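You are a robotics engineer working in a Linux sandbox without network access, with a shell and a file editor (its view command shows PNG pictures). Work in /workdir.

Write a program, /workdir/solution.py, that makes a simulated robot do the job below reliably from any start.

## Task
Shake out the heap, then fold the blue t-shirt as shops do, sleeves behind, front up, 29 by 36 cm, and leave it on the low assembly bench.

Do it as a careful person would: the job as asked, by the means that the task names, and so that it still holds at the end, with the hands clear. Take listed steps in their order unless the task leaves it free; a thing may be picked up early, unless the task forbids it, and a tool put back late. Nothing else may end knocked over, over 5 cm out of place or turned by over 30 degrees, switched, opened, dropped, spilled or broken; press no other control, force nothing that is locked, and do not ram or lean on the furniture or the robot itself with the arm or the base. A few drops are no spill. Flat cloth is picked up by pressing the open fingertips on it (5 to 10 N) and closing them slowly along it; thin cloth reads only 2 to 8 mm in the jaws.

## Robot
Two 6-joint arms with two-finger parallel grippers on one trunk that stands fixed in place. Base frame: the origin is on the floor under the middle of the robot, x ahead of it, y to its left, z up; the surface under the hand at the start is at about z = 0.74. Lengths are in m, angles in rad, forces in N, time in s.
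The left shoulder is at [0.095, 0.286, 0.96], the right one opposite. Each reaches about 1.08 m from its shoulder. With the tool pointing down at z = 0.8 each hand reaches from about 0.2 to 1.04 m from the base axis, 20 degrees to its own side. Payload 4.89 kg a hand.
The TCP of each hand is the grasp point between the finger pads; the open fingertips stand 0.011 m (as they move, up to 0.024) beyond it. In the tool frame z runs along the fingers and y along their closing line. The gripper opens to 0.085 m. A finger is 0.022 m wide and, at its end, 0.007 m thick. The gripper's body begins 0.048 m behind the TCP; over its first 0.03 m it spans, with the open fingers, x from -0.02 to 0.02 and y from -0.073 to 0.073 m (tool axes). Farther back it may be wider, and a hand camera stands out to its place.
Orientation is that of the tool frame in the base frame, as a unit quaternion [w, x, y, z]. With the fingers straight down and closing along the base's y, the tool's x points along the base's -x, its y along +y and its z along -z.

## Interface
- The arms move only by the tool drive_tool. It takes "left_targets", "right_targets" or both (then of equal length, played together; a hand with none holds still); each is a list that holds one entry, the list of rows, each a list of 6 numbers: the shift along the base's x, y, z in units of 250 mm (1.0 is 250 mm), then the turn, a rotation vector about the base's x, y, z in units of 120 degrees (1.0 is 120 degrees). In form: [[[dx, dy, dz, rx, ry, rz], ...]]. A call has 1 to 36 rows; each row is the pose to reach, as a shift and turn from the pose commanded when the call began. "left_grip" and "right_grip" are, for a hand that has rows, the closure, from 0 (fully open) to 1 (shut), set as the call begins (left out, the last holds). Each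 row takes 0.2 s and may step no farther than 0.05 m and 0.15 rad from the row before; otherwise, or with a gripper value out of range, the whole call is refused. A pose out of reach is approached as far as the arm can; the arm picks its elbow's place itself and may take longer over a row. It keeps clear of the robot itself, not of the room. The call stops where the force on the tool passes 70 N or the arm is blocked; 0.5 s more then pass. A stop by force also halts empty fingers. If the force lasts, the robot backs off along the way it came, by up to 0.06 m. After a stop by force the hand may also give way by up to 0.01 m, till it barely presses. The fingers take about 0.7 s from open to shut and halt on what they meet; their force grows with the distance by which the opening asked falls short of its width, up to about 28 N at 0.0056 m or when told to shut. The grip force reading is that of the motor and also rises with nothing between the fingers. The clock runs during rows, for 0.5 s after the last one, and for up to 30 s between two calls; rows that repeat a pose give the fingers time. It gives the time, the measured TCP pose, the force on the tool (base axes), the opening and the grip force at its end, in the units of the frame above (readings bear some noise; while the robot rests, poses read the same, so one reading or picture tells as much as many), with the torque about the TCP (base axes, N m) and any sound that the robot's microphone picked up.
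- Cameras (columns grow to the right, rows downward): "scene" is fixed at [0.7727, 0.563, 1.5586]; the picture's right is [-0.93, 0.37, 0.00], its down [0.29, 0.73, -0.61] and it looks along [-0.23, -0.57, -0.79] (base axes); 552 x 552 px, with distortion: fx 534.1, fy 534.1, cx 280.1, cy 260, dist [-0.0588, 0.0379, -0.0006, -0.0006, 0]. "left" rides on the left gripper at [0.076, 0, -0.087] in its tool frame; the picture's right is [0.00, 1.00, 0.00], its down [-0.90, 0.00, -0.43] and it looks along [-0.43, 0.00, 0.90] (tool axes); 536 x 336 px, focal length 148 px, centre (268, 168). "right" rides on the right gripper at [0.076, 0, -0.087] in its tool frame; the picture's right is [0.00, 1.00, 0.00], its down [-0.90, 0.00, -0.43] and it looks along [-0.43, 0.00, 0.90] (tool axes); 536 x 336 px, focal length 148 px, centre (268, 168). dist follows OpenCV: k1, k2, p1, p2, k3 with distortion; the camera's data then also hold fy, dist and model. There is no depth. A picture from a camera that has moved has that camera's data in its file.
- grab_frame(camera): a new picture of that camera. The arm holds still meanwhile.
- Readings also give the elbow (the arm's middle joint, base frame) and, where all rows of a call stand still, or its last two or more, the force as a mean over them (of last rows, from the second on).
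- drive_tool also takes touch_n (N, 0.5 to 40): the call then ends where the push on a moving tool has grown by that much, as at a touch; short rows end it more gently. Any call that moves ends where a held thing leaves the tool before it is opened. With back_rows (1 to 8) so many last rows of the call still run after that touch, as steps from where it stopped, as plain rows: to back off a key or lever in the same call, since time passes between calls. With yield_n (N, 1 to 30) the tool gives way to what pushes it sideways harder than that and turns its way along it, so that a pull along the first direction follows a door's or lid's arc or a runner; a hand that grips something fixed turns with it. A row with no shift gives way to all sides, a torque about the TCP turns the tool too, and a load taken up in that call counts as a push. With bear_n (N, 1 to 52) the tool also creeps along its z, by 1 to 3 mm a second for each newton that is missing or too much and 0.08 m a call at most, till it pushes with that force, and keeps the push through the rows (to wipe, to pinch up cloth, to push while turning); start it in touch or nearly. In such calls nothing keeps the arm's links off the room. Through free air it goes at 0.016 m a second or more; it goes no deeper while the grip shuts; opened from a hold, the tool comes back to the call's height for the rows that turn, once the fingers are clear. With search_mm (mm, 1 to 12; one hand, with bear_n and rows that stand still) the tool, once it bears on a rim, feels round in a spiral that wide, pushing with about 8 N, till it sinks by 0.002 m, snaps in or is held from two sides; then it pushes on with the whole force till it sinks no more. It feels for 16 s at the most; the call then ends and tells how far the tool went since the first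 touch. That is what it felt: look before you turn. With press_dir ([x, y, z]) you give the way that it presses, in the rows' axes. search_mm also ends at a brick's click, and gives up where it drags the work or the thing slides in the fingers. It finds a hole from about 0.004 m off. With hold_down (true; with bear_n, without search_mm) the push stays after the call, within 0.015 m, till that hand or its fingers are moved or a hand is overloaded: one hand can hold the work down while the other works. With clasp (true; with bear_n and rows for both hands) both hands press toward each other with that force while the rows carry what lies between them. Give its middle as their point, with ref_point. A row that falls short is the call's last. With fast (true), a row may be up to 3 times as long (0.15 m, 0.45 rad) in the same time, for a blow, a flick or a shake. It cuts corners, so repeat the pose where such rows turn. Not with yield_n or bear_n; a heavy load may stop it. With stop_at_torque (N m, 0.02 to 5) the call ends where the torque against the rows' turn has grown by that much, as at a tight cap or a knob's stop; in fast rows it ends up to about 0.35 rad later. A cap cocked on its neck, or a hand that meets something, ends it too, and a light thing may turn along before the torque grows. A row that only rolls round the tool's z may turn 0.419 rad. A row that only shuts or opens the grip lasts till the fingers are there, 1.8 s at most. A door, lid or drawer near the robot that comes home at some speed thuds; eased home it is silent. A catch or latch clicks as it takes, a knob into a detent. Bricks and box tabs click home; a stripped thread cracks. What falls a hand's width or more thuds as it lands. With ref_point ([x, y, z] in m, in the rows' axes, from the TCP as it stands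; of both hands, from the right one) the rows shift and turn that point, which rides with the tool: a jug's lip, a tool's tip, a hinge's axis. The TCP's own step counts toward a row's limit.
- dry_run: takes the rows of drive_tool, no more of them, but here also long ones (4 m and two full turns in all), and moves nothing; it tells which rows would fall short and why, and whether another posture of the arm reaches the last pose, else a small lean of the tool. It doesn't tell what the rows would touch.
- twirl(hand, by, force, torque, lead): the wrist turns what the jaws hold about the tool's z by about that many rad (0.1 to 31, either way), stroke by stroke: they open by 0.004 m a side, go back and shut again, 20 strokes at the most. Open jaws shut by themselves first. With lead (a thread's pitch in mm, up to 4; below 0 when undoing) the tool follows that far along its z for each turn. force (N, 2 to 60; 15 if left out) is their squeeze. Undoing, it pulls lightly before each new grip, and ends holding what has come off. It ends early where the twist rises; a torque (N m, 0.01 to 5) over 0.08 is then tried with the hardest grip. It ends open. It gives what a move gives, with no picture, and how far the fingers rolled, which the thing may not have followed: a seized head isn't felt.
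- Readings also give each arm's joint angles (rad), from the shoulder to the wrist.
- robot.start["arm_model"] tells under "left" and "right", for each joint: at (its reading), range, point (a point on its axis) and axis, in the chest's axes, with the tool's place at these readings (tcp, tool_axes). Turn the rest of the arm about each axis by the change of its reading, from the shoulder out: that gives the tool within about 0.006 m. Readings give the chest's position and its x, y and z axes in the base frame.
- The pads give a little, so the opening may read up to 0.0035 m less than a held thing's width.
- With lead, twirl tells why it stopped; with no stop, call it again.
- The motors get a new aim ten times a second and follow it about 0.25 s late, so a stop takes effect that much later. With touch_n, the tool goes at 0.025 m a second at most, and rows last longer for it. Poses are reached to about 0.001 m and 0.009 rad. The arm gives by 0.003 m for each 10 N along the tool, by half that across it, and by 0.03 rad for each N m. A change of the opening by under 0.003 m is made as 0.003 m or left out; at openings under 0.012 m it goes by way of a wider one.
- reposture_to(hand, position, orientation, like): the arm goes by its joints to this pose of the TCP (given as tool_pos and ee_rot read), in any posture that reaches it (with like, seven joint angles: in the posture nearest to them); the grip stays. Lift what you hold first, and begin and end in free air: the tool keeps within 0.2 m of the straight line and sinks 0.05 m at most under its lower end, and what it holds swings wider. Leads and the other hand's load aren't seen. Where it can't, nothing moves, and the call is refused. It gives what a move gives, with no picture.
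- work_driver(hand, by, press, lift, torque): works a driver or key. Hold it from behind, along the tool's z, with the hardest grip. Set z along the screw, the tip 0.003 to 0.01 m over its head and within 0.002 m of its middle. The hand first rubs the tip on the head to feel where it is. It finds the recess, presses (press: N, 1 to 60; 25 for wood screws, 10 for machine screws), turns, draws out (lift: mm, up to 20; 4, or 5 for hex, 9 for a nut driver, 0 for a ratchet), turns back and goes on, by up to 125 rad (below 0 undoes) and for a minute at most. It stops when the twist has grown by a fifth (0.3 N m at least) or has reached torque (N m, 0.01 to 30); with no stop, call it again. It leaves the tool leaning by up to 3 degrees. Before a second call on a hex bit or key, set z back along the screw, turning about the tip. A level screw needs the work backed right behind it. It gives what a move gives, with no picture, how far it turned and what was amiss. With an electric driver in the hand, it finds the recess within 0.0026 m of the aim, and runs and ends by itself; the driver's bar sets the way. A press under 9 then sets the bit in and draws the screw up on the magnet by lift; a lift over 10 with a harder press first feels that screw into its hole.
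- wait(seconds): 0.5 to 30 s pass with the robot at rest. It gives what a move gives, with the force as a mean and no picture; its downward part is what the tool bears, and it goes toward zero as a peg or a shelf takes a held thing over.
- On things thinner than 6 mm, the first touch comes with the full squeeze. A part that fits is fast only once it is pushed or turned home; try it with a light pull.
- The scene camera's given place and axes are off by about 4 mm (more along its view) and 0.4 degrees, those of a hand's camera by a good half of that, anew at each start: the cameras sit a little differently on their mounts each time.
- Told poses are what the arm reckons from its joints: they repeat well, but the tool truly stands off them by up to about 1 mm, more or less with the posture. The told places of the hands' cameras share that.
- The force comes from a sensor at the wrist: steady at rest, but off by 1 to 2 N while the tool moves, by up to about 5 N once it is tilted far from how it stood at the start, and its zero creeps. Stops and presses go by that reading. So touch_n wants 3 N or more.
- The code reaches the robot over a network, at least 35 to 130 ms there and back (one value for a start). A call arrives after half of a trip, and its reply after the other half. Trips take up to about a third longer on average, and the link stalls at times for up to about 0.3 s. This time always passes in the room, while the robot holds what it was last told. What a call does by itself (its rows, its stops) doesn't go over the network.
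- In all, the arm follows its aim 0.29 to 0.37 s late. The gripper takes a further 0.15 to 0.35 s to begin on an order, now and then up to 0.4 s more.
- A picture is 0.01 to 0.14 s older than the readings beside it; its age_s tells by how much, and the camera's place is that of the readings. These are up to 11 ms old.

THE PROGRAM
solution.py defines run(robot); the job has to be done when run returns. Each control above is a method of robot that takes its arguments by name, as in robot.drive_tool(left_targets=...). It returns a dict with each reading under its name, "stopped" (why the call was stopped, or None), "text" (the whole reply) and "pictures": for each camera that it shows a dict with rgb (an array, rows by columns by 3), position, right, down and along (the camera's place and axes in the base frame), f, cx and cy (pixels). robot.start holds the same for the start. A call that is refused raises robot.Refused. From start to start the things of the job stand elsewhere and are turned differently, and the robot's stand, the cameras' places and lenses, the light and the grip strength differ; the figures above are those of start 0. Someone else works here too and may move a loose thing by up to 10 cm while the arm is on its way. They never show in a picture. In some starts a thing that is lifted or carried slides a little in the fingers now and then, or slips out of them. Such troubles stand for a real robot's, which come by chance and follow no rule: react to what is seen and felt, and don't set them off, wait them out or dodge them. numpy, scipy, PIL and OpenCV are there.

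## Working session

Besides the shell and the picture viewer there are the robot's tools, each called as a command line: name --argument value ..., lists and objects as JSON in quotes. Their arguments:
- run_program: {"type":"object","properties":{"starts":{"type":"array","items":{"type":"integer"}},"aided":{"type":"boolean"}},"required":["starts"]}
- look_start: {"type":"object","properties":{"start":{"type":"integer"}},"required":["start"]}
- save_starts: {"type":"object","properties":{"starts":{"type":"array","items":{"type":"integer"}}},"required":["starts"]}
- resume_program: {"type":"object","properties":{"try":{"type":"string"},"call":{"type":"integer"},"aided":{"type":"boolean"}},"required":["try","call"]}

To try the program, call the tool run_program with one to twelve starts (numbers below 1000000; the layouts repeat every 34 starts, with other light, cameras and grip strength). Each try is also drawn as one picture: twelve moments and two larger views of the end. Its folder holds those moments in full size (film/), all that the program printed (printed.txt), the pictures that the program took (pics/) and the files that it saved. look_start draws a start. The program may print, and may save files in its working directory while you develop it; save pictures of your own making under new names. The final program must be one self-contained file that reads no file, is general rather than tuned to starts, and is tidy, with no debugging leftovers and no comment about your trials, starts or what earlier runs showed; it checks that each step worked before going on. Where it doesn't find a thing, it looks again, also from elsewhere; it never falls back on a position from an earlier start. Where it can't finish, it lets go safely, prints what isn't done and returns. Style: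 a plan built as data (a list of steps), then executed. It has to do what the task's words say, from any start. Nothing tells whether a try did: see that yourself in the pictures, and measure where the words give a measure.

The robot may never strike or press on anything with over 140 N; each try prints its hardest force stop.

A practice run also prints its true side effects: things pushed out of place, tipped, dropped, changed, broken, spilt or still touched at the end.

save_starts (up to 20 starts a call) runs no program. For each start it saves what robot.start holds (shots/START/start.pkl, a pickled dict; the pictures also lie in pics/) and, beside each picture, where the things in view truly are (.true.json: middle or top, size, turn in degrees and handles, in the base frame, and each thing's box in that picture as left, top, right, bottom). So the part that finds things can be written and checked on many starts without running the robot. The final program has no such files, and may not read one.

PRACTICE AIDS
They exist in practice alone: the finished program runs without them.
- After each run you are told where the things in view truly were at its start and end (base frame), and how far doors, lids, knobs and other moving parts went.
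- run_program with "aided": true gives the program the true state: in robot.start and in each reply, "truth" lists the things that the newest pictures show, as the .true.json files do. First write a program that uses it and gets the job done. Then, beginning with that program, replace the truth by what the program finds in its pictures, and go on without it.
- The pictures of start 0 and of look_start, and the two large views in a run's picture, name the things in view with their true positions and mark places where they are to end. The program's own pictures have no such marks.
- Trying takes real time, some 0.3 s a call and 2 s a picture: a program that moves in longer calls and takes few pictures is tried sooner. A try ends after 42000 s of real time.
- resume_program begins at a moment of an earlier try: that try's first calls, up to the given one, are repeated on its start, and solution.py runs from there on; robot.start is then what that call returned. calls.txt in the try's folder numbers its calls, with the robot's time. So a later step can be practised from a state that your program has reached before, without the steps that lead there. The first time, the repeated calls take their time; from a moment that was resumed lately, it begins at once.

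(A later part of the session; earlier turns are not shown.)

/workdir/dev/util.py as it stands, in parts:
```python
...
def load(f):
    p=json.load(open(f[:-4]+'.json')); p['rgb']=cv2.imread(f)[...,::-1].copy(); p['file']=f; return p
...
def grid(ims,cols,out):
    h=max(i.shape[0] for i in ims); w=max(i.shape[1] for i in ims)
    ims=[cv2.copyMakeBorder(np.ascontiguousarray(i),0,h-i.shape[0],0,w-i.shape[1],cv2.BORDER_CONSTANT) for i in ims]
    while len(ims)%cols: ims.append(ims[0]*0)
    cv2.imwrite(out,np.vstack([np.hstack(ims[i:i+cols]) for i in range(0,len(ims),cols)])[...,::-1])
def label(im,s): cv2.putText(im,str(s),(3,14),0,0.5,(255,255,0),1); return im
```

View /workdir/v/a.png

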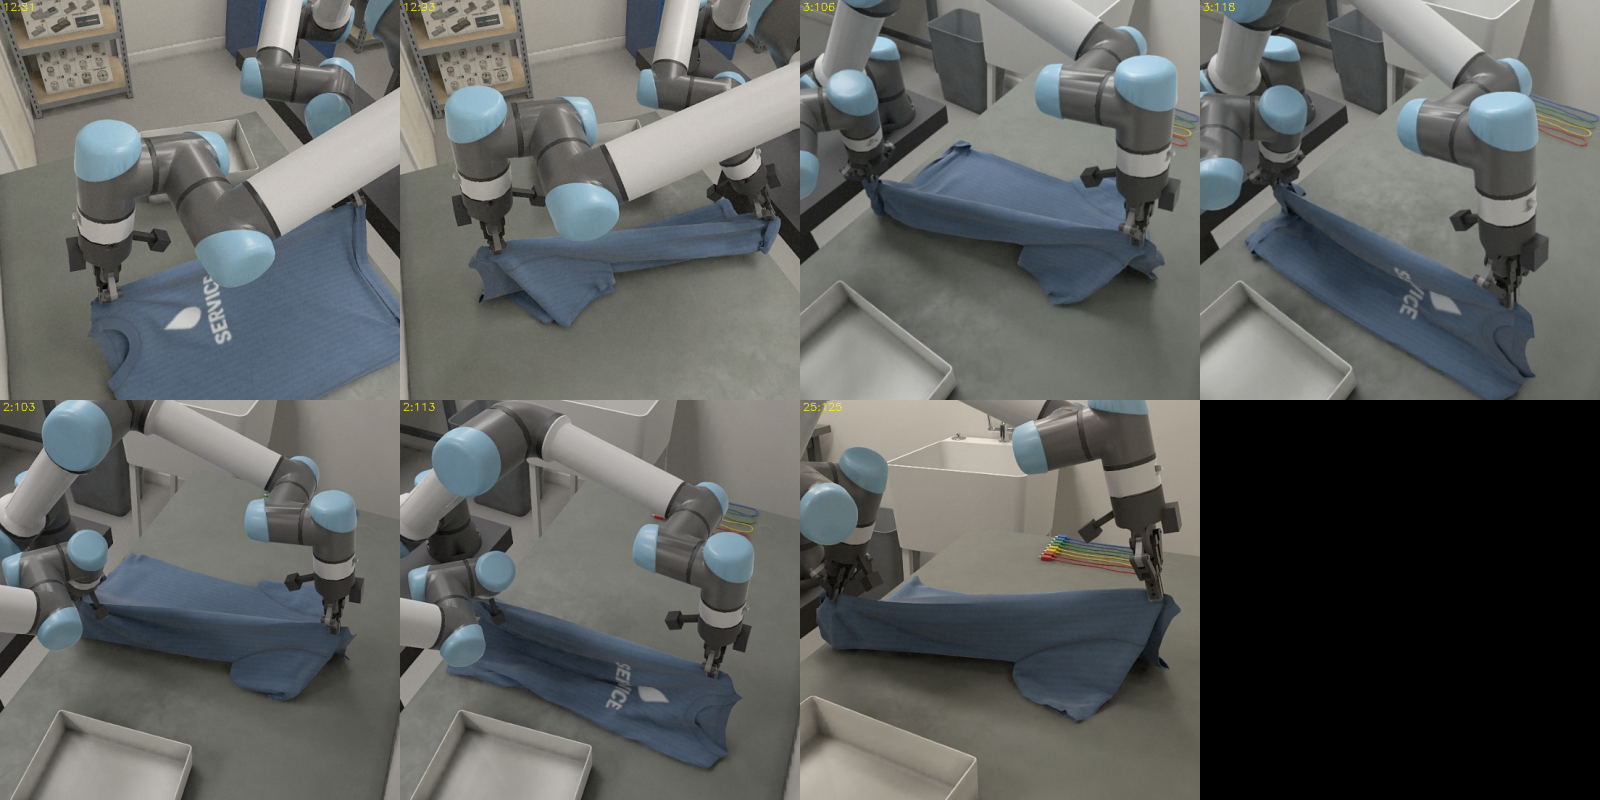

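```bash
cd /workdir; for s in 2 3 7 12 17 25; do python3 - $s <<'E'
import sys,re
s=sys.argv[1]; L=[l for l in open(f'runs/011_start{s}/log.txt') if l[0].isdigit()]
for i,l in enumerate(L):
    if ' lay n=2' in l and 'L(0.' in l and i+4<len(L):
        nxt=next(x for x in L[i:] if 'pic left' in x)
        tr=lambda x:eval(x[x.index('('):])
        t=lambda x:float(re.search(r't=([\d.]+)',x)[1])
        j=max(k for k in range(i) if 'spread/lift' in L[k])
        a=tr(L[i-1]); b=tr(nxt)
        print(s,nxt.split()[0],'lift %.1f wait %.1f lay %.1f'%(t(L[j])-t(L[j-1]),t(L[i-2])-t(L[j]),t(l)-t(L[i-2])),'neck',a[2],'slv',a[1][2:],'hem',a[1][0],'-> neck',b[2][0],'hem',b[1][0][0],b[1][1][0])
E
done; cat dev/chain.py
```

```text
2 86 lift 3.2 wait 0.0 lay 5.7 neck [0.671, 0.343, 0.802] slv [[0.725, 0.105, 0.919], [0.672, 0.59, 0.913]] hem [0.626, 0.586, 1.447] -> neck 0.688 hem 0.25 0.263
2 98 lift 3.1 wait 2.4 lay 5.6 neck [0.604, 0.369, 0.821] slv [[0.614, 0.133, 0.925], [0.602, 0.596, 0.939]] hem [0.628, 0.583, 1.452] -> neck 0.895 hem 0.242 0.262
3 64 lift 2.9 wait 2.8 lay 5.7 neck [0.624, 0.294, 0.812] slv [[0.654, 0.527, 0.91], [0.669, 0.116, 0.925]] hem [0.646, 0.072, 1.451] -> neck 0.821 hem 0.284 0.285
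3 87 lift 2.9 wait 3.0 lay 5.8 neck [0.619, 0.281, 0.825] slv [[0.616, 0.101, 0.92], [0.592, 0.495, 0.92]] hem [0.621, 0.535, 1.467] -> neck 0.653 hem 0.266 0.26
3 99 lift 3.2 wait 3.0 lay 5.9 neck [0.654, 0.333, 0.843] slv [[0.624, 0.142, 0.934], [0.645, 0.54, 0.96]] hem [0.624, 0.511, 1.493] -> neck 0.871 hem 0.288 0.255
7 73 lift 2.9 wait 3.3 lay 5.6 neck [0.637, 0.31, 0.831] slv [[0.553, 0.164, 0.935], [0.638, 0.534, 0.924]] hem [0.628, 0.571, 1.446] -> neck 0.86 hem 0.277 0.26
12 62 lift 2.9 wait 2.7 lay 5.8 neck [0.624, 0.398, 0.831] slv [[0.674, 0.174, 0.931], [0.634, 0.633, 0.926]] hem [0.62, 0.621, 1.449] -> neck 0.794 hem 0.275 0.28
12 74 lift 3.0 wait 2.2 lay 5.5 neck [0.629, 0.401, 0.854] slv [[0.666, 0.175, 0.949], [0.649, 0.617, 0.955]] hem [0.623, 0.61, 1.461] -> neck 0.852 hem 0.261 0.24
17 106 lift 3.1 wait 2.8 lay 5.7 neck [0.636, 0.27, 0.818] slv [[0.639, 0.514, 0.921], [0.674, 0.085, 0.947]] hem [0.635, 0.068, 1.448] -> neck 0.872 hem 0.334 0.329
25 60 lift 3.7 wait 3.2 lay 5.3 neck [0.614, 0.416, 0.844] slv [[0.627, 0.657, 0.948], [0.627, 0.208, 0.953]] hem [0.634, 0.183, 1.437] -> neck 0.791 hem 0.296 0.282
25 83 lift 3.0 wait 2.7 lay 5.4 neck [0.611, 0.375, 0.866] slv [[0.573, 0.201, 0.988], [0.581, 0.619, 0.958]] hem [0.591, 0.654, 1.459] -> neck 0.831 hem 0.26 0.283
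25 108 lift 2.9 wait 2.4 lay 5.4 neck [0.598, 0.357, 0.818] slv [[0.601, 0.146, 0.942], [0.606, 0.618, 0.906]] hem [0.605, 0.648, 1.451] -> neck 0.73 hem 0.25 0.262
25 118 lift 2.8 wait 0.0 lay 5.3 neck [0.613, 0.346, 0.842] slv [[0.695, 0.154, 0.978], [0.66, 0.647, 0.928]] hem [0.606, 0.65, 1.451] -> neck 0.869 hem 0.266 0.267
import numpy as np, cv2
def sim(paths,L=0.66,n=26,mu=0.6,drag=2.0,dts=None,lag=0.12,T=4.2):
    """paths: list of row lists (x,z); batch simulation"""
    B=len(paths); dt=0.001; l=L/n
    ts=np.arange(0,T,dt); H=np.zeros((len(ts),B,2))
    for b,p in enumerate(paths):
        p=np.array(p); t=np.arange(len(p))*(0.2 if dts is None else dts[b])
        for k in range(2): H[:,b,k]=np.interp(ts,t,p[:,k])
    h=H[0].copy(); X=h[:,None]+np.arange(n+1)[None,:,None]*np.array([0,-l]); V=X*0; fr=[]
    w=np.ones(n+1); w[0]=0
    for i in range(len(ts)):
        h+=(H[i]-h)*dt/lag
        t=np.gradient(X,axis=1); t/=np.linalg.norm(t,axis=2,keepdims=True)+1e-9; nr=t[...,::-1]*[1,-1]; vn=(V*nr).sum(2,keepdims=True)
        V-=dt*(drag*np.abs(vn)*vn*nr+0.3*V); V[...,1]-=9.81*dt
        c=X[:,:-2]-2*X[:,1:-1]+X[:,2:]; k=9.81*0.028**3/l**4
        V[:,:-2]-=dt*k*c; V[:,2:]-=dt*k*c; V[:,1:-1]+=2*dt*k*c
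        P=X+dt*V; P[:,0]=h
        for it in range(4):
            for o in (0,1):
                a=np.arange(o,n,2); d=P[:,a+1]-P[:,a]; m=np.linalg.norm(d,axis=2,keepdims=True); e=d*(m-l)/m/(w[a]+w[a+1])[None,:,None]
                P[:,a]+=e*w[a][None,:,None]; P[:,a+1]-=e*w[a+1][None,:,None]
        pen=np.maximum(-P[...,1],0); P[...,1]+=pen; s=P[...,0]-X[...,0]; P[...,0]-=np.clip(s,-mu*pen,mu*pen)
        V=(P-X)/dt; X=P
        if i%100==0: fr.append(X.copy())
    return np.array(fr)
def draw(fr,names,out,cols=6):
    ims=[]
    for b in range(fr.shape[1]):
        im=np.full((220,300,3),255,np.uint8)
        for k,X in enumerate(fr[:,b]):
            cv2.polylines(im,[np.c_[(X[:,0]-0.2)*280,210-X[:,1]*280].astype(np.int32)],False,(int(255-k*6),80,int(k*6)),1,cv2.LINE_AA)
        cv2.putText(im,f'{names[b]} {fr[-1,b,-1,0]:.2f}/{fr[:,b,-1,0].max():.2f}',(3,12),0,0.4,(0,0,0)); ims.append(im)
    while len(ims)%cols: ims.append(ims[0]*0)
    cv2.imwrite(out,np.vstack([np.hstack(ims[i:i+cols]) for i in range(0,len(ims),cols)]))
if __name__=='__main__':
    def seg(a,b,n): return [tuple(np.array(a)+(np.array(b)-a)*(i+1)/n) for i in range(n)]
    P=[];N=[];D=[]
    for name,mid in (('A',[(0.8,0.58),(0.75,0.46),(0.68,0.35)]),('B',[(0.8,0.66),(0.79,0.53),(0.74,0.40)]),('C',[(0.76,0.58),(0.70,0.47),(0.63,0.36)])):
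      for nout in (3,4):
        for dt in (0.2,0.24,0.3):
            p=[(0.38,0.69)]+seg((0.38,0.69),(0.8,0.69),nout)+mid; p+=seg(p[-1],(0.45,0.1),4)+seg((0.45,0.1),(0.37,0.03),2)
            P.append(p); N.append(f'{name} n{nout} dt{dt}'); D.append(dt)
    draw(sim(P,dts=D),N,'v/a.png')
```

```bash
cd /workdir; for d in runs/005_* runs/006* runs/008*; do echo $d $(head -3 $d/printed.txt | tr '\n' ' ' | cut -c1-60); grep -n 'pic left' $d/log.txt | tail -1 | cut -c1-220; done; tail -22 runs/005_start13/log.txt | cut -c1-200
```

```text
runs/005_start0 var along 0
74:65 pic left _run_code (0.53, [[0.849, 0.094, 0.748], [0.929, 0.516, 0.749], [0.403, 0.467, 0.742], [0.918, 0.125, 0.741]], [0.606, 0.172, 0.742])
runs/005_start1 var along 1
74:65 pic left _run_code (0.84, [[0.324, 0.573, 0.742], [0.335, 0.115, 0.753], [0.801, 0.106, 0.746], [0.818, 0.579, 0.741]], [0.919, 0.311, 0.742])
runs/005_start13 var along 1
74:65 pic left _run_code (0.93, [[0.285, 0.599, 0.742], [0.286, 0.129, 0.742], [0.808, 0.124, 0.743], [0.808, 0.592, 0.743]], [0.945, 0.357, 0.742])
runs/005_start15 var along 1
74:65 pic left _run_code (0.79, [[0.306, 0.176, 0.761], [0.329, 0.614, 0.758], [0.707, 0.711, 0.741], [0.781, 0.13, 0.769]], [0.808, 0.44, 0.742])
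runs/005_start17 var along 0
74:65 pic left _run_code (0.88, [[1.003, 0.093, 0.742], [0.985, 0.568, 0.742], [0.469, 0.549, 0.741], [0.522, 0.086, 0.744]], [0.421, 0.326, 0.742])
runs/005_start18 var along 1
74:65 pic left _run_code (0.94, [[0.937, 0.177, 0.742], [0.944, 0.637, 0.752], [0.437, 0.688, 0.741], [0.394, 0.168, 0.741]], [0.272, 0.441, 0.742])
runs/005_start21 var along 0
74:65 pic left _run_code (0.2, [[0.817, 0.378, 0.819], [0.683, 0.4, 0.755], [0.816, 0.571, 0.741], [0.645, 0.499, 0.751]], [0.766, 0.548, 0.744])
runs/005_start22 var along 0
74:65 pic left _run_code (0.26, [[0.563, 0.465, 0.752], [0.382, 0.575, 0.756], [0.592, 0.662, 0.741], [0.621, 0.527, 0.741]], [0.694, 0.612, 0.741])
runs/005_start23 var along 1
74:65 pic left _run_code (0.89, [[0.279, 0.159, 0.753], [0.285, 0.617, 0.745], [0.785, 0.676, 0.742], [0.801, 0.162, 0.741]], [0.94, 0.412, 0.742])
runs/005_start32 var along 1
74:65 pic left _run_code (0.86, [[0.327, 0.513, 0.742], [0.322, 0.07, 0.742], [0.812, 0.056, 0.741], [0.823, 0.503, 0.741]], [0.912, 0.272, 0.742])
runs/005_start4 var along 1
74:65 pic left _run_code (0.82, [[0.938, 0.135, 0.753], [0.938, 0.586, 0.754], [0.46, 0.538, 0.755], [0.469, 0.083, 0.76]], [0.403, 0.37, 0.742])
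runs/005_start9 var along 0
74:65 pic left _run_code (0.89, [[0.985, 0.543, 0.751], [1.004, 0.093, 0.742], [0.532, 0.058, 0.747], [0.485, 0.517, 0.746]], [0.363, 0.273, 0.742])
runs/006_start13
44:38 pic left look (0.41, [[0.627, 0.591, 0.742], [0.654, 0.227, 0.748], [0.641, 0.166, 0.741], [0.678, 0.607, 0.744]], [0.742, 0.342, 0.742])
runs/008_start13
41:38 pic left look (0.25, [[0.591, 0.481, 0.742], [0.674, 0.259, 0.747], [0.658, 0.195, 0.741], [0.667, 0.494, 0.741]], [0.706, 0.378, 0.746])
   # pinch right [0.40022637 0.12469332] 1.6165976065764707 (np.float64(0.04580127978157389), np.float64(0.0))
46 [4772] t=82.5 two/pinch n=8 L(0.379 0.576 0.766) w50.5 F(-0.3 0.5 0.8) R(0.400 0.125 0.766) w50.5 F(0.3 -0.3 -0.3) 
47 [4923] t=83.7 two/pinch/stay n=2 L(0.378 0.576 0.763) w50.5 F(0.0 0.1 2.9) R(0.400 0.126 0.763) w50.8 F(-0.9 -0.8 5.8) 
48 [5287] t=85.8 two/pinch/stay n=3 L(0.379 0.575 0.766) w3.6 F(-1.0 -3.2 9.7) R(0.401 0.127 0.766) w2.6 F(-0.9 3.8 9.1) 
49 [5486] t=87.1 two/pinch n=2 L(0.378 0.574 0.844) w3.6 F(-0.1 -3.0 -0.5) R(0.400 0.125 0.843) w2.6 F(-0.2 3.2 0.3) 
50 [5842] t=89.7 spread/go n=9 L(0.550 0.523 1.451) w3.6 F(-0.2 0.1 -0.8) R(0.550 0.201 1.450) w2.6 F(-2.8 -0.5 -2.2) 
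51 [6299] t=93.6 spread n=4 L(0.550 0.592 1.451) w3.6 F(0.5 -2.9 -0.2) R(0.551 0.133 1.449) w2.6 F(-2.8 2.3 -2.1) STOP stopped in row 4 (left hand): the force on the tool changed by as much as was ask
   # gap 0.4586030200511113
52 [6549] t=96.6 spread n=9 L(0.550 0.584 1.451) w3.6 F(-0.9 -0.7 -0.6) R(0.550 0.141 1.449) w2.6 F(-2.7 -0.1 -2.1) 
53 pic left spread (0.12, [[0.537, 0.586, 1.423], [0.544, 0.151, 1.431], [0.576, 0.128, 0.917], [0.565, 0.614, 0.91]], [0.586, 0.357, 0.806])
54 pic right spread (0.13, [[0.537, 0.586, 1.423], [0.544, 0.151, 1.431], [0.578, 0.128, 0.917], [0.563, 0.616, 0.91]], [0.586, 0.356, 0.805])
55 pic scene spread (0.13, [[0.537, 0.586, 1.423], [0.544, 0.151, 1.431], [0.579, 0.128, 0.917], [0.564, 0.615, 0.91]], [0.587, 0.357, 0.806])
56 [6762] t=102.0 spread/go n=21 L(0.305 0.584 0.775) w3.6 F(0.0 -1.1 -0.2) R(0.305 0.140 0.775) w2.6 F(0.7 2.0 0.4) 
57 [6827] t=104.1 spread/stay n=3 L(0.305 0.584 0.775) w50.2 F(0.1 0.2 0.0) R(0.306 0.140 0.776) w50.5 F(-0.9 -0.1 0.1) 
58 [6837] t=105.2 spread n=2 L(0.305 0.584 0.895) w50.2 F(-0.3 0.1 -0.3) R(0.305 0.139 0.895) w50.5 F(-0.3 0.0 0.1) 
59 [6842] t=107.2 survey n=5 L(0.594 0.412 1.360) w85.1 F(-1.0 0.4 -0.3) R(0.399 -0.200 1.240) w85.1 F(-2.9 -0.8 -0.9) 
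60 pic left survey (0.93, [[0.285, 0.599, 0.742], [0.286, 0.129, 0.742], [0.808, 0.124, 0.743], [0.808, 0.592, 0.743]], [0.945, 0.357, 0.742])
61 pic scene survey (0.93, [[0.285, 0.599, 0.742], [0.286, 0.129, 0.742], [0.808, 0.124, 0.743], [0.808, 0.592, 0.743]], [0.945, 0.357, 0.742])
62 [6847] t=108.9  n=3 L(0.486 0.362 1.091) w85.1 F(-0.2 0.8 0.3) 
63 pic left _run_code (0.93, [[0.285, 0.599, 0.742], [0.286, 0.129, 0.742], [0.808, 0.124, 0.743], [0.808, 0.592, 0.743]], [0.945, 0.357, 0.742])
64 [6851] t=110.4  n=3 L(0.785 0.361 1.089) w85.1 F(0.0 -0.3 -0.3) 
65 pic left _run_code (0.93, [[0.285, 0.599, 0.742], [0.286, 0.129, 0.742], [0.808, 0.124, 0.743], [0.808, 0.592, 0.743]], [0.945, 0.357, 0.742])
```

```bash
cd /workdir; for d in runs/005_*; do echo $d $(head -1 $d/printed.txt) $(grep -E 'spread n=9|spread/go n=(1[5-9]|2)' $d/log.txt | grep -oE 'w[0-9.]+' | tr '\n' ' ') $(grep gap $d/log.txt | cut -c10-14); done; grep -E 'pinch n=1 |spread/lift|lay n' runs/011_start7/log.txt | cut -c1-170; sed -n '/^27 /,/^33 /p' runs/011_start7/log.txt | cut -c1-200;  sed -n '/^42 /,/^46 /p' runs/011_start2/log.txt | cut -c1-200
```

```text
runs/005_start0 var along 0 w3.3 w8.4 w3.3 w8.1 w6.0 w7.2 w6.0 w6.9 w3.9 w3.3 w3.9 w3.3 0.682 0.653 0.435
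runs/005_start1 var along 1 w4.4 w4.4 w4.0 w4.0 w3.2 w4.4 w3.2 w4.4 w6.0 w3.6 w6.0 w3.6 0.760 0.655 0.443
runs/005_start13 var along 1 w5.0 w6.3 w5.0 w6.3 w3.3 w7.3 w3.3 w7.3 w3.6 w2.6 w3.6 w2.6 0.739 0.631 0.458
runs/005_start15 var along 1 w3.1 w3.5 w3.1 w3.5 w5.5 w3.9 w5.5 w4.3 w3.5 w4.7 w3.5 w5.1 0.774 0.617 0.449
runs/005_start17 var along 0 w3.2 w6.3 w2.7 w6.3 w7.6 w4.8 w5.3 w3.6 w4.0 w4.8 w4.0 w4.8 0.725 0.658 0.458
runs/005_start18 var along 1 w3.2 w4.3 w3.2 w4.3 w4.3 w4.1 w4.3 w4.1 w3.2 w3.2 w3.2 w3.2 0.791 0.679 0.459
runs/005_start21 var along 0 w2.6 w7.3 w2.6 w6.9 w5.3 w5.6 w5.3 w5.0 w7.6 w3.6 w7.6 w3.6 0.688 0.661 0.336
runs/005_start22 var along 0 w3.2 w6.5 w3.2 w6.0 w6.5 w5.3 w6.0 w4.8 w6.0 w0.0 w6.0 w0.0 0.668 0.673 0.460
runs/005_start23 var along 1 w3.3 w6.0 w3.3 w5.1 w4.8 w4.5 w4.8 w4.5 w3.3 w3.3 w3.3 w3.3 0.678 0.627 0.449
runs/005_start32 var along 1 w4.0 w7.1 w4.4 w7.1 w3.6 w8.0 w3.6 w7.6 w2.7 w4.0 w2.7 w4.4 0.735 0.622 0.442
runs/005_start4 var along 1 w2.3 w3.7 w2.3 w3.2 w6.9 w4.4 w6.9 w4.4 w4.8 w3.2 w4.8 w3.2 0.697 0.653 0.450
runs/005_start9 var along 0 w4.9 w3.5 w4.9 w3.5 w4.3 w5.9 w4.3 w5.9 w4.9 w4.1 w4.9 w4.1 0.766 0.696 0.442
5 [184] t=7.8 pinch n=1 L(0.395 0.188 0.764) w3.7 F(-1.0 1.3 6.8) 
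14 [1259] t=27.8 pinch_trail_end/pinch n=1 R(0.377 0.221 0.764) w4.7 F(0.5 0.0 6.6) 
15 [1422] t=30.2 spread/lift n=7 L(0.320 0.690 1.330) w3.1 F(-0.2 -0.7 -0.7) R(0.320 0.130 1.327) w4.7 F(0.1 -0.2 -0.8) 
20 [1993] t=41.9 lay n=13 L(0.890 0.748 0.790) w3.1 F(-0.1 -0.3 0.7) R(0.889 0.072 0.790) w4.7 F(0.1 -0.5 0.2) 
29 [2450] t=60.6 pinch n=1 L(0.955 0.773 0.766) w1.2 F(-0.5 0.5 6.9) R(0.489 0.288 0.767) w5.3 F(1.2 -1.9 6.5) 
40 [2856] t=78.1 pinch n=1 L(0.955 0.747 0.767) w4.7 F(-0.4 0.6 7.0) R(0.486 0.293 0.766) w4.3 F(0.9 -1.2 6.5) 
41 [3002] t=81.5 spread/lift n=12 L(0.289 0.736 1.395) w4.7 F(0.0 -0.8 -0.8) R(0.289 0.095 1.396) w4.3 F(0.1 0.1 -0.5) 
46 [3412] t=90.8 lay n=14 L(0.883 0.748 0.791) w4.7 F(0.2 -0.3 0.3) R(0.883 0.084 0.790) w4.3 F(-0.2 -0.3 -0.6) 
53 [3803] t=105.9 pinch n=1 L(0.472 0.635 0.766) w4.3 F(-0.6 -0.7 7.4) R(0.434 0.217 0.766) w3.7 F(0.3 -2.2 7.3) 
64 [4677] t=128.4 pinch_again/pinch n=1 L(0.705 0.102 0.766) w4.0 F(-0.7 0.1 6.8) R(0.319 0.097 0.769) w4.3 F(-1.3 0.5 5.4) 
65 [4894] t=131.3 spread/lift n=10 L(0.620 0.526 1.466) w4.0 F(0.7 0.6 0.2) R(0.620 0.150 1.468) w4.3 F(-1.2 -0.6 -1.8) 
69 [5300] t=140.2 lay n=22 L(0.276 0.550 0.775) w4.0 F(0.4 -1.8 -0.5) R(0.275 0.126 0.777) w4.0 F(1.5 1.0 3.7) 
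27 [2182] t=53.6 pinch n=10 L(0.955 0.773 0.769) w49.9 F(0.7 0.3 1.0) R(0.489 0.288 0.768) w50.5 F(0.0 -0.6 -0.2) 
28 [2222] t=54.9 pinch n=3 L(0.956 0.772 0.763) w49.9 F(0.8 0.1 1.3) R(0.489 0.288 0.763) w50.8 F(0.3 -1.3 7.5) 
29 [2450] t=60.6 pinch n=1 L(0.955 0.773 0.766) w1.2 F(-0.5 0.5 6.9) R(0.489 0.288 0.767) w5.3 F(1.2 -1.9 6.5) 
30 [2542] t=62.5 let_go n=3 L(0.955 0.772 0.937) w50.5 F(1.0 0.1 1.0) 
31 [2590] t=63.6 let_go/carry n=2 R(0.488 0.289 0.816) w5.3 F(0.0 -0.9 -0.4) 
32 [2628] t=65.1 let_go/release n=1 R(0.488 0.287 0.816) w40.0 F(-0.5 -0.8 -0.7) 
33 [2630] t=66.0 let_go/release n=1 R(0.489 0.289 0.870) w40.0 F(-0.1 -0.8 -1.0) 
42 [3324] t=88.2 pinch n=9 L(0.884 0.744 0.769) w50.0 F(-0.3 0.5 0.0) R(0.901 0.111 0.770) w50.7 F(-1.5 0.3 4.2) 
43 [3393] t=89.6 pinch n=3 L(0.884 0.743 0.763) w50.0 F(-0.1 -0.2 4.9) R(0.901 0.111 0.770) w50.7 F(-1.1 0.9 5.6) 
44 [3639] t=95.3 pinch n=1 L(0.884 0.743 0.766) w4.4 F(-1.3 -0.3 6.7) R(0.901 0.110 0.771) w0.0 F(-0.8 1.3 6.9) 
45 [3770] t=98.7 let_go n=8 R(0.421 -0.342 1.096) w50.0 F(-0.8 0.0 0.5) 
46 [3815] t=100.0 let_go/carry n=2 L(0.883 0.682 0.816) w4.4 F(-0.1 0.3 -0.3) 
```

```bash
cd /workdir; python3 - <<'E'
import sys; sys.path[:0]=['dev']
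from util import *
ims=[]
for s in (1,13,23,32,17,9):
    im=cv2.imread(f'runs/005_start{s}/film.png')[...,::-1]
    im=(255*(im/255)**.75).astype(np.uint8)
    ims.append(label(im[600:,120:520].copy(),s))
grid(ims,3,'v/a.png')
E
```

```text
(no output)
```

View /workdir/v/a.png

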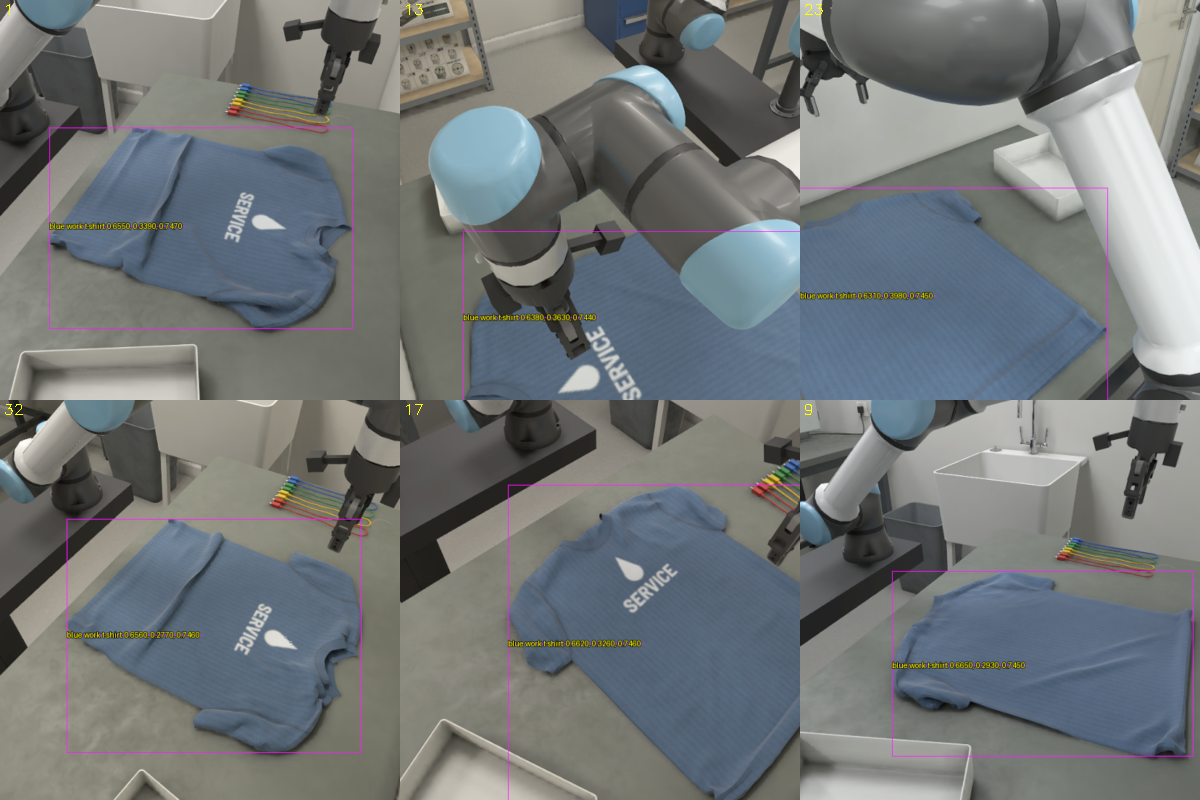

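```bash
cd /workdir; cat > dev/chain4.py <<'E'
import numpy as np, cv2, pickle
def sim(paths,drag,damp,dts,swing=0,mu=0.6,L=0.65,n=26,lag=0.12,bend=0.02,T=None):
    B=len(paths); dt=0.001; l=L/n; b=lambda v:np.broadcast_to(np.asarray(v,float),(B,)).copy()
    drag,damp,dts,swing,mu,lag,bend=map(b,(drag,damp,dts,swing,mu,lag,bend))
    T=T or max(len(p)*d for p,d in zip(paths,dts))+0.4
    ts=np.arange(0,T,dt); H=np.zeros((len(ts),B,2))
    for i,p in enumerate(paths):
        p=np.array(p); t=np.arange(len(p))*dts[i]
        for k in range(2): H[:,i,k]=np.interp(ts,t,p[:,k])
    h=H[0].copy(); X=h[:,None]+np.arange(n+1)[None,:,None]*np.array([0,-l]); V=X*0; fr=[]
    V[...,0]=swing[:,None]*np.arange(n+1)/n
    w=np.ones(n+1); w[0]=0; land=np.full((B,3),np.nan); k=(9.81*bend**3/l**4)[:,None,None]
    for i in range(len(ts)):
        h+=(H[i]-h)*dt/lag[:,None]
        t=np.gradient(X,axis=1); t/=np.linalg.norm(t,axis=2,keepdims=True)+1e-9; nr=t[...,::-1]*[1,-1]; vn=(V*nr).sum(2,keepdims=True)
        V-=dt*(drag[:,None,None]*np.abs(vn)*vn*nr+damp[:,None,None]*V); V[...,1]-=9.81*dt
        c=X[:,:-2]-2*X[:,1:-1]+X[:,2:]
        V[:,:-2]-=dt*k*c; V[:,2:]-=dt*k*c; V[:,1:-1]+=2*dt*k*c
        P=X+dt*V; P[:,0]=h
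        for it in range(4):
            for o in (0,1):
                a=np.arange(o,n,2); d=P[:,a+1]-P[:,a]; m=np.linalg.norm(d,axis=2,keepdims=True); e=d*(m-l)/m/(w[a]+w[a+1])[None,:,None]
                P[:,a]+=e*w[a][None,:,None]; P[:,a+1]-=e*w[a+1][None,:,None]
        pen=np.maximum(-P[...,1],0); new=(pen[:,-1]>0)&np.isnan(land[:,0]); land[new]=np.c_[P[new,-1,0],V[new,-1,0],np.full(new.sum(),ts[i])]
        P[...,1]+=pen; s=P[...,0]-X[...,0]; P[...,0]-=np.clip(s,-mu[:,None]*pen,mu[:,None]*pen)
        V=(P-X)/dt; X=P
        if i%100==0: fr.append(X.copy())
    return np.array(fr),land
def rows(run,n):
    rec=pickle.load(open(run+'/rec.pkl','rb')); st=None
    for k,name,kw,res in rec:
        if k==n:
            p0=np.array(st['left_tool_pos']); r=np.array(kw['left_targets'][0])[:,:3]*.25+p0
            return np.r_[[p0],r][:,[0,2]]-[0,.74]
        if 'left_tool_pos' in res: st=res
if __name__=='__main__':
    A=rows('runs/005_start13',56); Bp=rows('runs/011_start7',69); print(A.round(2).tolist()); print(Bp.round(2).tolist())
    cases=[(d,m,dt) for d,m in ((0,.3),(0,1),(0,2),(1,.3),(2,.3),(4,.3),(2,1)) for dt in (.2,.225)]
    for name,p in (('005',A),('011',Bp)):
        fr,land=sim([p]*len(cases),*map(np.array,zip(*cases)))
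        for c,X,ld in zip(cases,fr[-1],land): print(name,c,'land',ld.round(2),'tip %.2f max %.2f'%(X[-1,0],X[:,0].max()))
E
time python3 dev/chain4.py
```

```text
[[0.55, 0.71], [0.61, 0.71], [0.68, 0.71], [0.74, 0.71], [0.8, 0.71], [0.8, 0.66], [0.8, 0.62], [0.77, 0.57], [0.73, 0.53], [0.7, 0.48], [0.66, 0.44], [0.63, 0.39], [0.59, 0.34], [0.56, 0.3], [0.52, 0.25], [0.49, 0.21], [0.45, 0.16], [0.42, 0.12], [0.38, 0.07], [0.36, 0.06], [0.33, 0.05], [0.3, 0.04]]
[[0.62, 0.73], [0.62, 0.72], [0.62, 0.71], [0.51, 0.7], [0.4, 0.7], [0.53, 0.7], [0.65, 0.7], [0.78, 0.7], [0.8, 0.69], [0.82, 0.64], [0.84, 0.52], [0.83, 0.46], [0.81, 0.4], [0.75, 0.36], [0.68, 0.31], [0.62, 0.27], [0.55, 0.22], [0.49, 0.18], [0.42, 0.13], [0.36, 0.09], [0.33, 0.07], [0.3, 0.05], [0.28, 0.04]]
005 (0, 0.3, 0.2) land [ 0.96 -0.05  1.3 ] tip 0.85 max 0.85
005 (0, 0.3, 0.225) land [ 0.93 -0.31  1.42] tip 0.85 max 0.85
005 (0, 1, 0.2) land [0.92 0.28 1.23] tip 0.91 max 0.91
005 (0, 1, 0.225) land [0.91 0.1  1.38] tip 0.88 max 0.88
005 (0, 2, 0.2) land [0.87 0.32 1.2 ] tip 0.87 max 0.90
005 (0, 2, 0.225) land [0.87 0.25 1.34] tip 0.87 max 0.90
005 (1, 0.3, 0.2) land [0.94 0.23 1.25] tip 0.90 max 0.90
005 (1, 0.3, 0.225) land [ 0.92 -0.06  1.4 ] tip 0.89 max 0.89
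005 (2, 0.3, 0.2) land [0.91 0.3  1.22] tip 0.91 max 0.91
005 (2, 0.3, 0.225) land [0.91 0.14 1.37] tip 0.88 max 0.88
005 (4, 0.3, 0.2) land [0.87 0.33 1.2 ] tip 0.87 max 0.90
005 (4, 0.3, 0.225) land [0.88 0.26 1.34] tip 0.88 max 0.90
005 (2, 1, 0.2) land [0.87 0.32 1.2 ] tip 0.87 max 0.90
005 (2, 1, 0.225) land [0.88 0.25 1.34] tip 0.88 max 0.90
011 (0, 0.3, 0.2) land [ 1.2  -0.4   2.15] tip 0.92 max 0.92
011 (0, 0.3, 0.225) land [ 1.15 -1.26  2.34] tip 0.87 max 0.87
011 (0, 1, 0.2) land [1.14 0.   2.02] tip 0.92 max 0.92
011 (0, 1, 0.225) land [ 1.11 -0.39  2.26] tip 0.92 max 0.92
011 (0, 2, 0.2) land [0.97 0.75 1.9 ] tip 0.82 max 0.82
011 (0, 2, 0.225) land [1.02 0.06 2.17] tip 0.92 max 0.92
011 (1, 0.3, 0.2) land [1.1  0.28 1.99] tip 0.92 max 0.92
011 (1, 0.3, 0.225) land [ 1.09 -0.3   2.23] tip 0.92 max 0.92
011 (2, 0.3, 0.2) land [0.96 0.77 1.9 ] tip 0.82 max 0.85
011 (2, 0.3, 0.225) land [1.02 0.11 2.17] tip 0.87 max 0.87
011 (4, 0.3, 0.2) land [0.83 0.75 1.85] tip 0.72 max 0.82
011 (4, 0.3, 0.225) land [0.9  0.54 2.09] tip 0.82 max 0.87
011 (2, 1, 0.2) land [0.88 0.85 1.86] tip 0.77 max 0.85
011 (2, 1, 0.225) land [0.96 0.37 2.13] tip 0.82 max 0.82
real	0m4.360s
user	0m4.436s
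sys	0m0.012s
```

```bash
cd /workdir; cat > dev/chain5.py <<'E'
import sys; sys.path[:0]=['dev']
from chain4 import *
def seg(a,b,n): return [tuple(np.array(a)+(np.array(b)-a)*(i+1)/n) for i in range(n)]
def path(x0,nout,mid,far=0.78,end=0.345,h=0.71,nb=6):
    p=[(x0,h)]+seg((x0,h),(far,h),nout)+[(far+a,b) for a,b in mid]
    p+=seg(p[-1],(end+0.07,0.09),nb); return p+seg(p[-1],(end,0.035),2)
g=np.random.default_rng(0); M=30
base=[(1,.3),(2,.3),(3,.3),(4,.3),(0,2),(2,1)]*5
mod=dict(drag=np.array([b[0] for b in base]),damp=np.array([b[1] for b in base]),dts=g.uniform(.2,.22,M),swing=g.uniform(-.15,.15,M),mu=g.uniform(.5,.9,M),lag=g.uniform(.08,.15,M))
def ev(ps):
    fr,land=sim([p for p in ps for _ in range(M)],**{k:np.tile(v,len(ps)) for k,v in mod.items()})
    X=fr[-1]; tip=X[:,-1,0].reshape(-1,M); tuck=(X[:,:,0].max(1)-X[:,-1,0]).reshape(-1,M)
    return tip,tuck,land.reshape(-1,M,3)
if __name__=='__main__':
  C={}
  for x0,nout in ((0.53,4),(0.36,3),(0.36,4),(0.36,5),(0.48,3)):
    for nm,mid in (('a',[(0,.665),(0,.62),(0,.52),(-.03,.42)]),('b',[(0.01,.69),(0.01,.66),(0.03,.54),(0,.42)]),('c',[(0.01,.70),(0.01,.69),(0.03,.6),(0.03,.47),(0,.37)]),('d',[(0,.70),(-.02,.67),(0.0,.55),(0,.42)]),('e',[(0,.71),(0,.70),(0,.66),(0.03,.54),(0,.42)])):
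        C[x0,nout,nm]=path(x0,nout,mid)
  tip,tuck,land=ev(list(C.values()))
  for k,t,u,l in zip(C,tip,tuck,land): print(k,'tip',np.percentile(t,[0,20,50,100]).round(2),'tucked',(u>.01).sum(),'land x %.2f v'%np.median(l[:,0]),np.percentile(l[:,1],[0,50,100]).round(2))
E
time python3 dev/chain5.py
```

```text
(0.53, 4, 'a') tip [0.79 0.79 0.84 0.92] tucked 24 land x 0.86 v [0.13 0.27 0.34]
(0.53, 4, 'b') tip [0.79 0.79 0.84 0.89] tucked 0 land x 0.89 v [-0.2   0.02  0.2 ]
(0.53, 4, 'c') tip [0.74 0.74 0.79 0.84] tucked 0 land x 0.88 v [-0.54 -0.25 -0.06]
(0.53, 4, 'd') tip [0.79 0.79 0.79 0.87] tucked 0 land x 0.89 v [-0.4  -0.16  0.07]
(0.53, 4, 'e') tip [0.69 0.69 0.74 0.79] tucked 10 land x 0.81 v [-0.84 -0.43 -0.29]
(0.36, 3, 'a') tip [0.79 0.87 0.94 0.99] tucked 15 land x 0.95 v [-0.43  0.57  0.83]
(0.36, 3, 'b') tip [0.79 0.89 0.94 0.99] tucked 2 land x 0.98 v [-0.53  0.02  0.56]
(0.36, 3, 'c') tip [0.79 0.84 0.89 0.94] tucked 0 land x 0.96 v [-0.81 -0.31  0.15]
(0.36, 3, 'd') tip [0.84 0.89 0.89 0.99] tucked 0 land x 0.97 v [-0.74 -0.21  0.36]
(0.36, 3, 'e') tip [0.74 0.79 0.84 0.88] tucked 0 land x 0.90 v [-0.9  -0.48 -0.2 ]
(0.36, 4, 'a') tip [0.79 0.84 0.89 0.97] tucked 10 land x 0.92 v [-0.41  0.36  0.55]
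(0.36, 4, 'b') tip [0.84 0.84 0.89 0.97] tucked 0 land x 0.94 v [-0.53 -0.08  0.35]
(0.36, 4, 'c') tip [0.79 0.79 0.84 0.9 ] tucked 0 land x 0.92 v [-0.89 -0.39 -0.02]
(0.36, 4, 'd') tip [0.79 0.84 0.84 0.89] tucked 0 land x 0.93 v [-0.73 -0.28  0.16]
(0.36, 4, 'e') tip [0.64 0.74 0.74 0.84] tucked 4 land x 0.84 v [-1.18 -0.57 -0.35]
(0.36, 5, 'a') tip [0.79 0.79 0.84 0.88] tucked 20 land x 0.88 v [-0.09  0.23  0.4 ]
(0.36, 5, 'b') tip [0.79 0.79 0.79 0.89] tucked 0 land x 0.89 v [-0.41 -0.06  0.18]
(0.36, 5, 'c') tip [0.69 0.74 0.79 0.84] tucked 2 land x 0.87 v [-0.71 -0.3  -0.13]
(0.36, 5, 'd') tip [0.74 0.79 0.79 0.89] tucked 0 land x 0.89 v [-0.55 -0.2   0.  ]
(0.36, 5, 'e') tip [0.64 0.69 0.74 0.83] tucked 17 land x 0.80 v [-0.68 -0.42 -0.27]
(0.48, 3, 'a') tip [0.83 0.84 0.89 0.99] tucked 22 land x 0.89 v [-0.14  0.51  0.62]
(0.48, 3, 'b') tip [0.79 0.84 0.89 0.99] tucked 1 land x 0.94 v [-0.29  0.07  0.39]
(0.48, 3, 'c') tip [0.79 0.79 0.84 0.94] tucked 0 land x 0.93 v [-0.6  -0.22  0.05]
(0.48, 3, 'd') tip [0.84 0.84 0.89 0.98] tucked 0 land x 0.93 v [-0.5  -0.13  0.22]
(0.48, 3, 'e') tip [0.74 0.79 0.79 0.84] tucked 1 land x 0.87 v [-0.76 -0.41 -0.23]
real	0m28.641s
user	0m28.075s
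sys	0m0.474s
```

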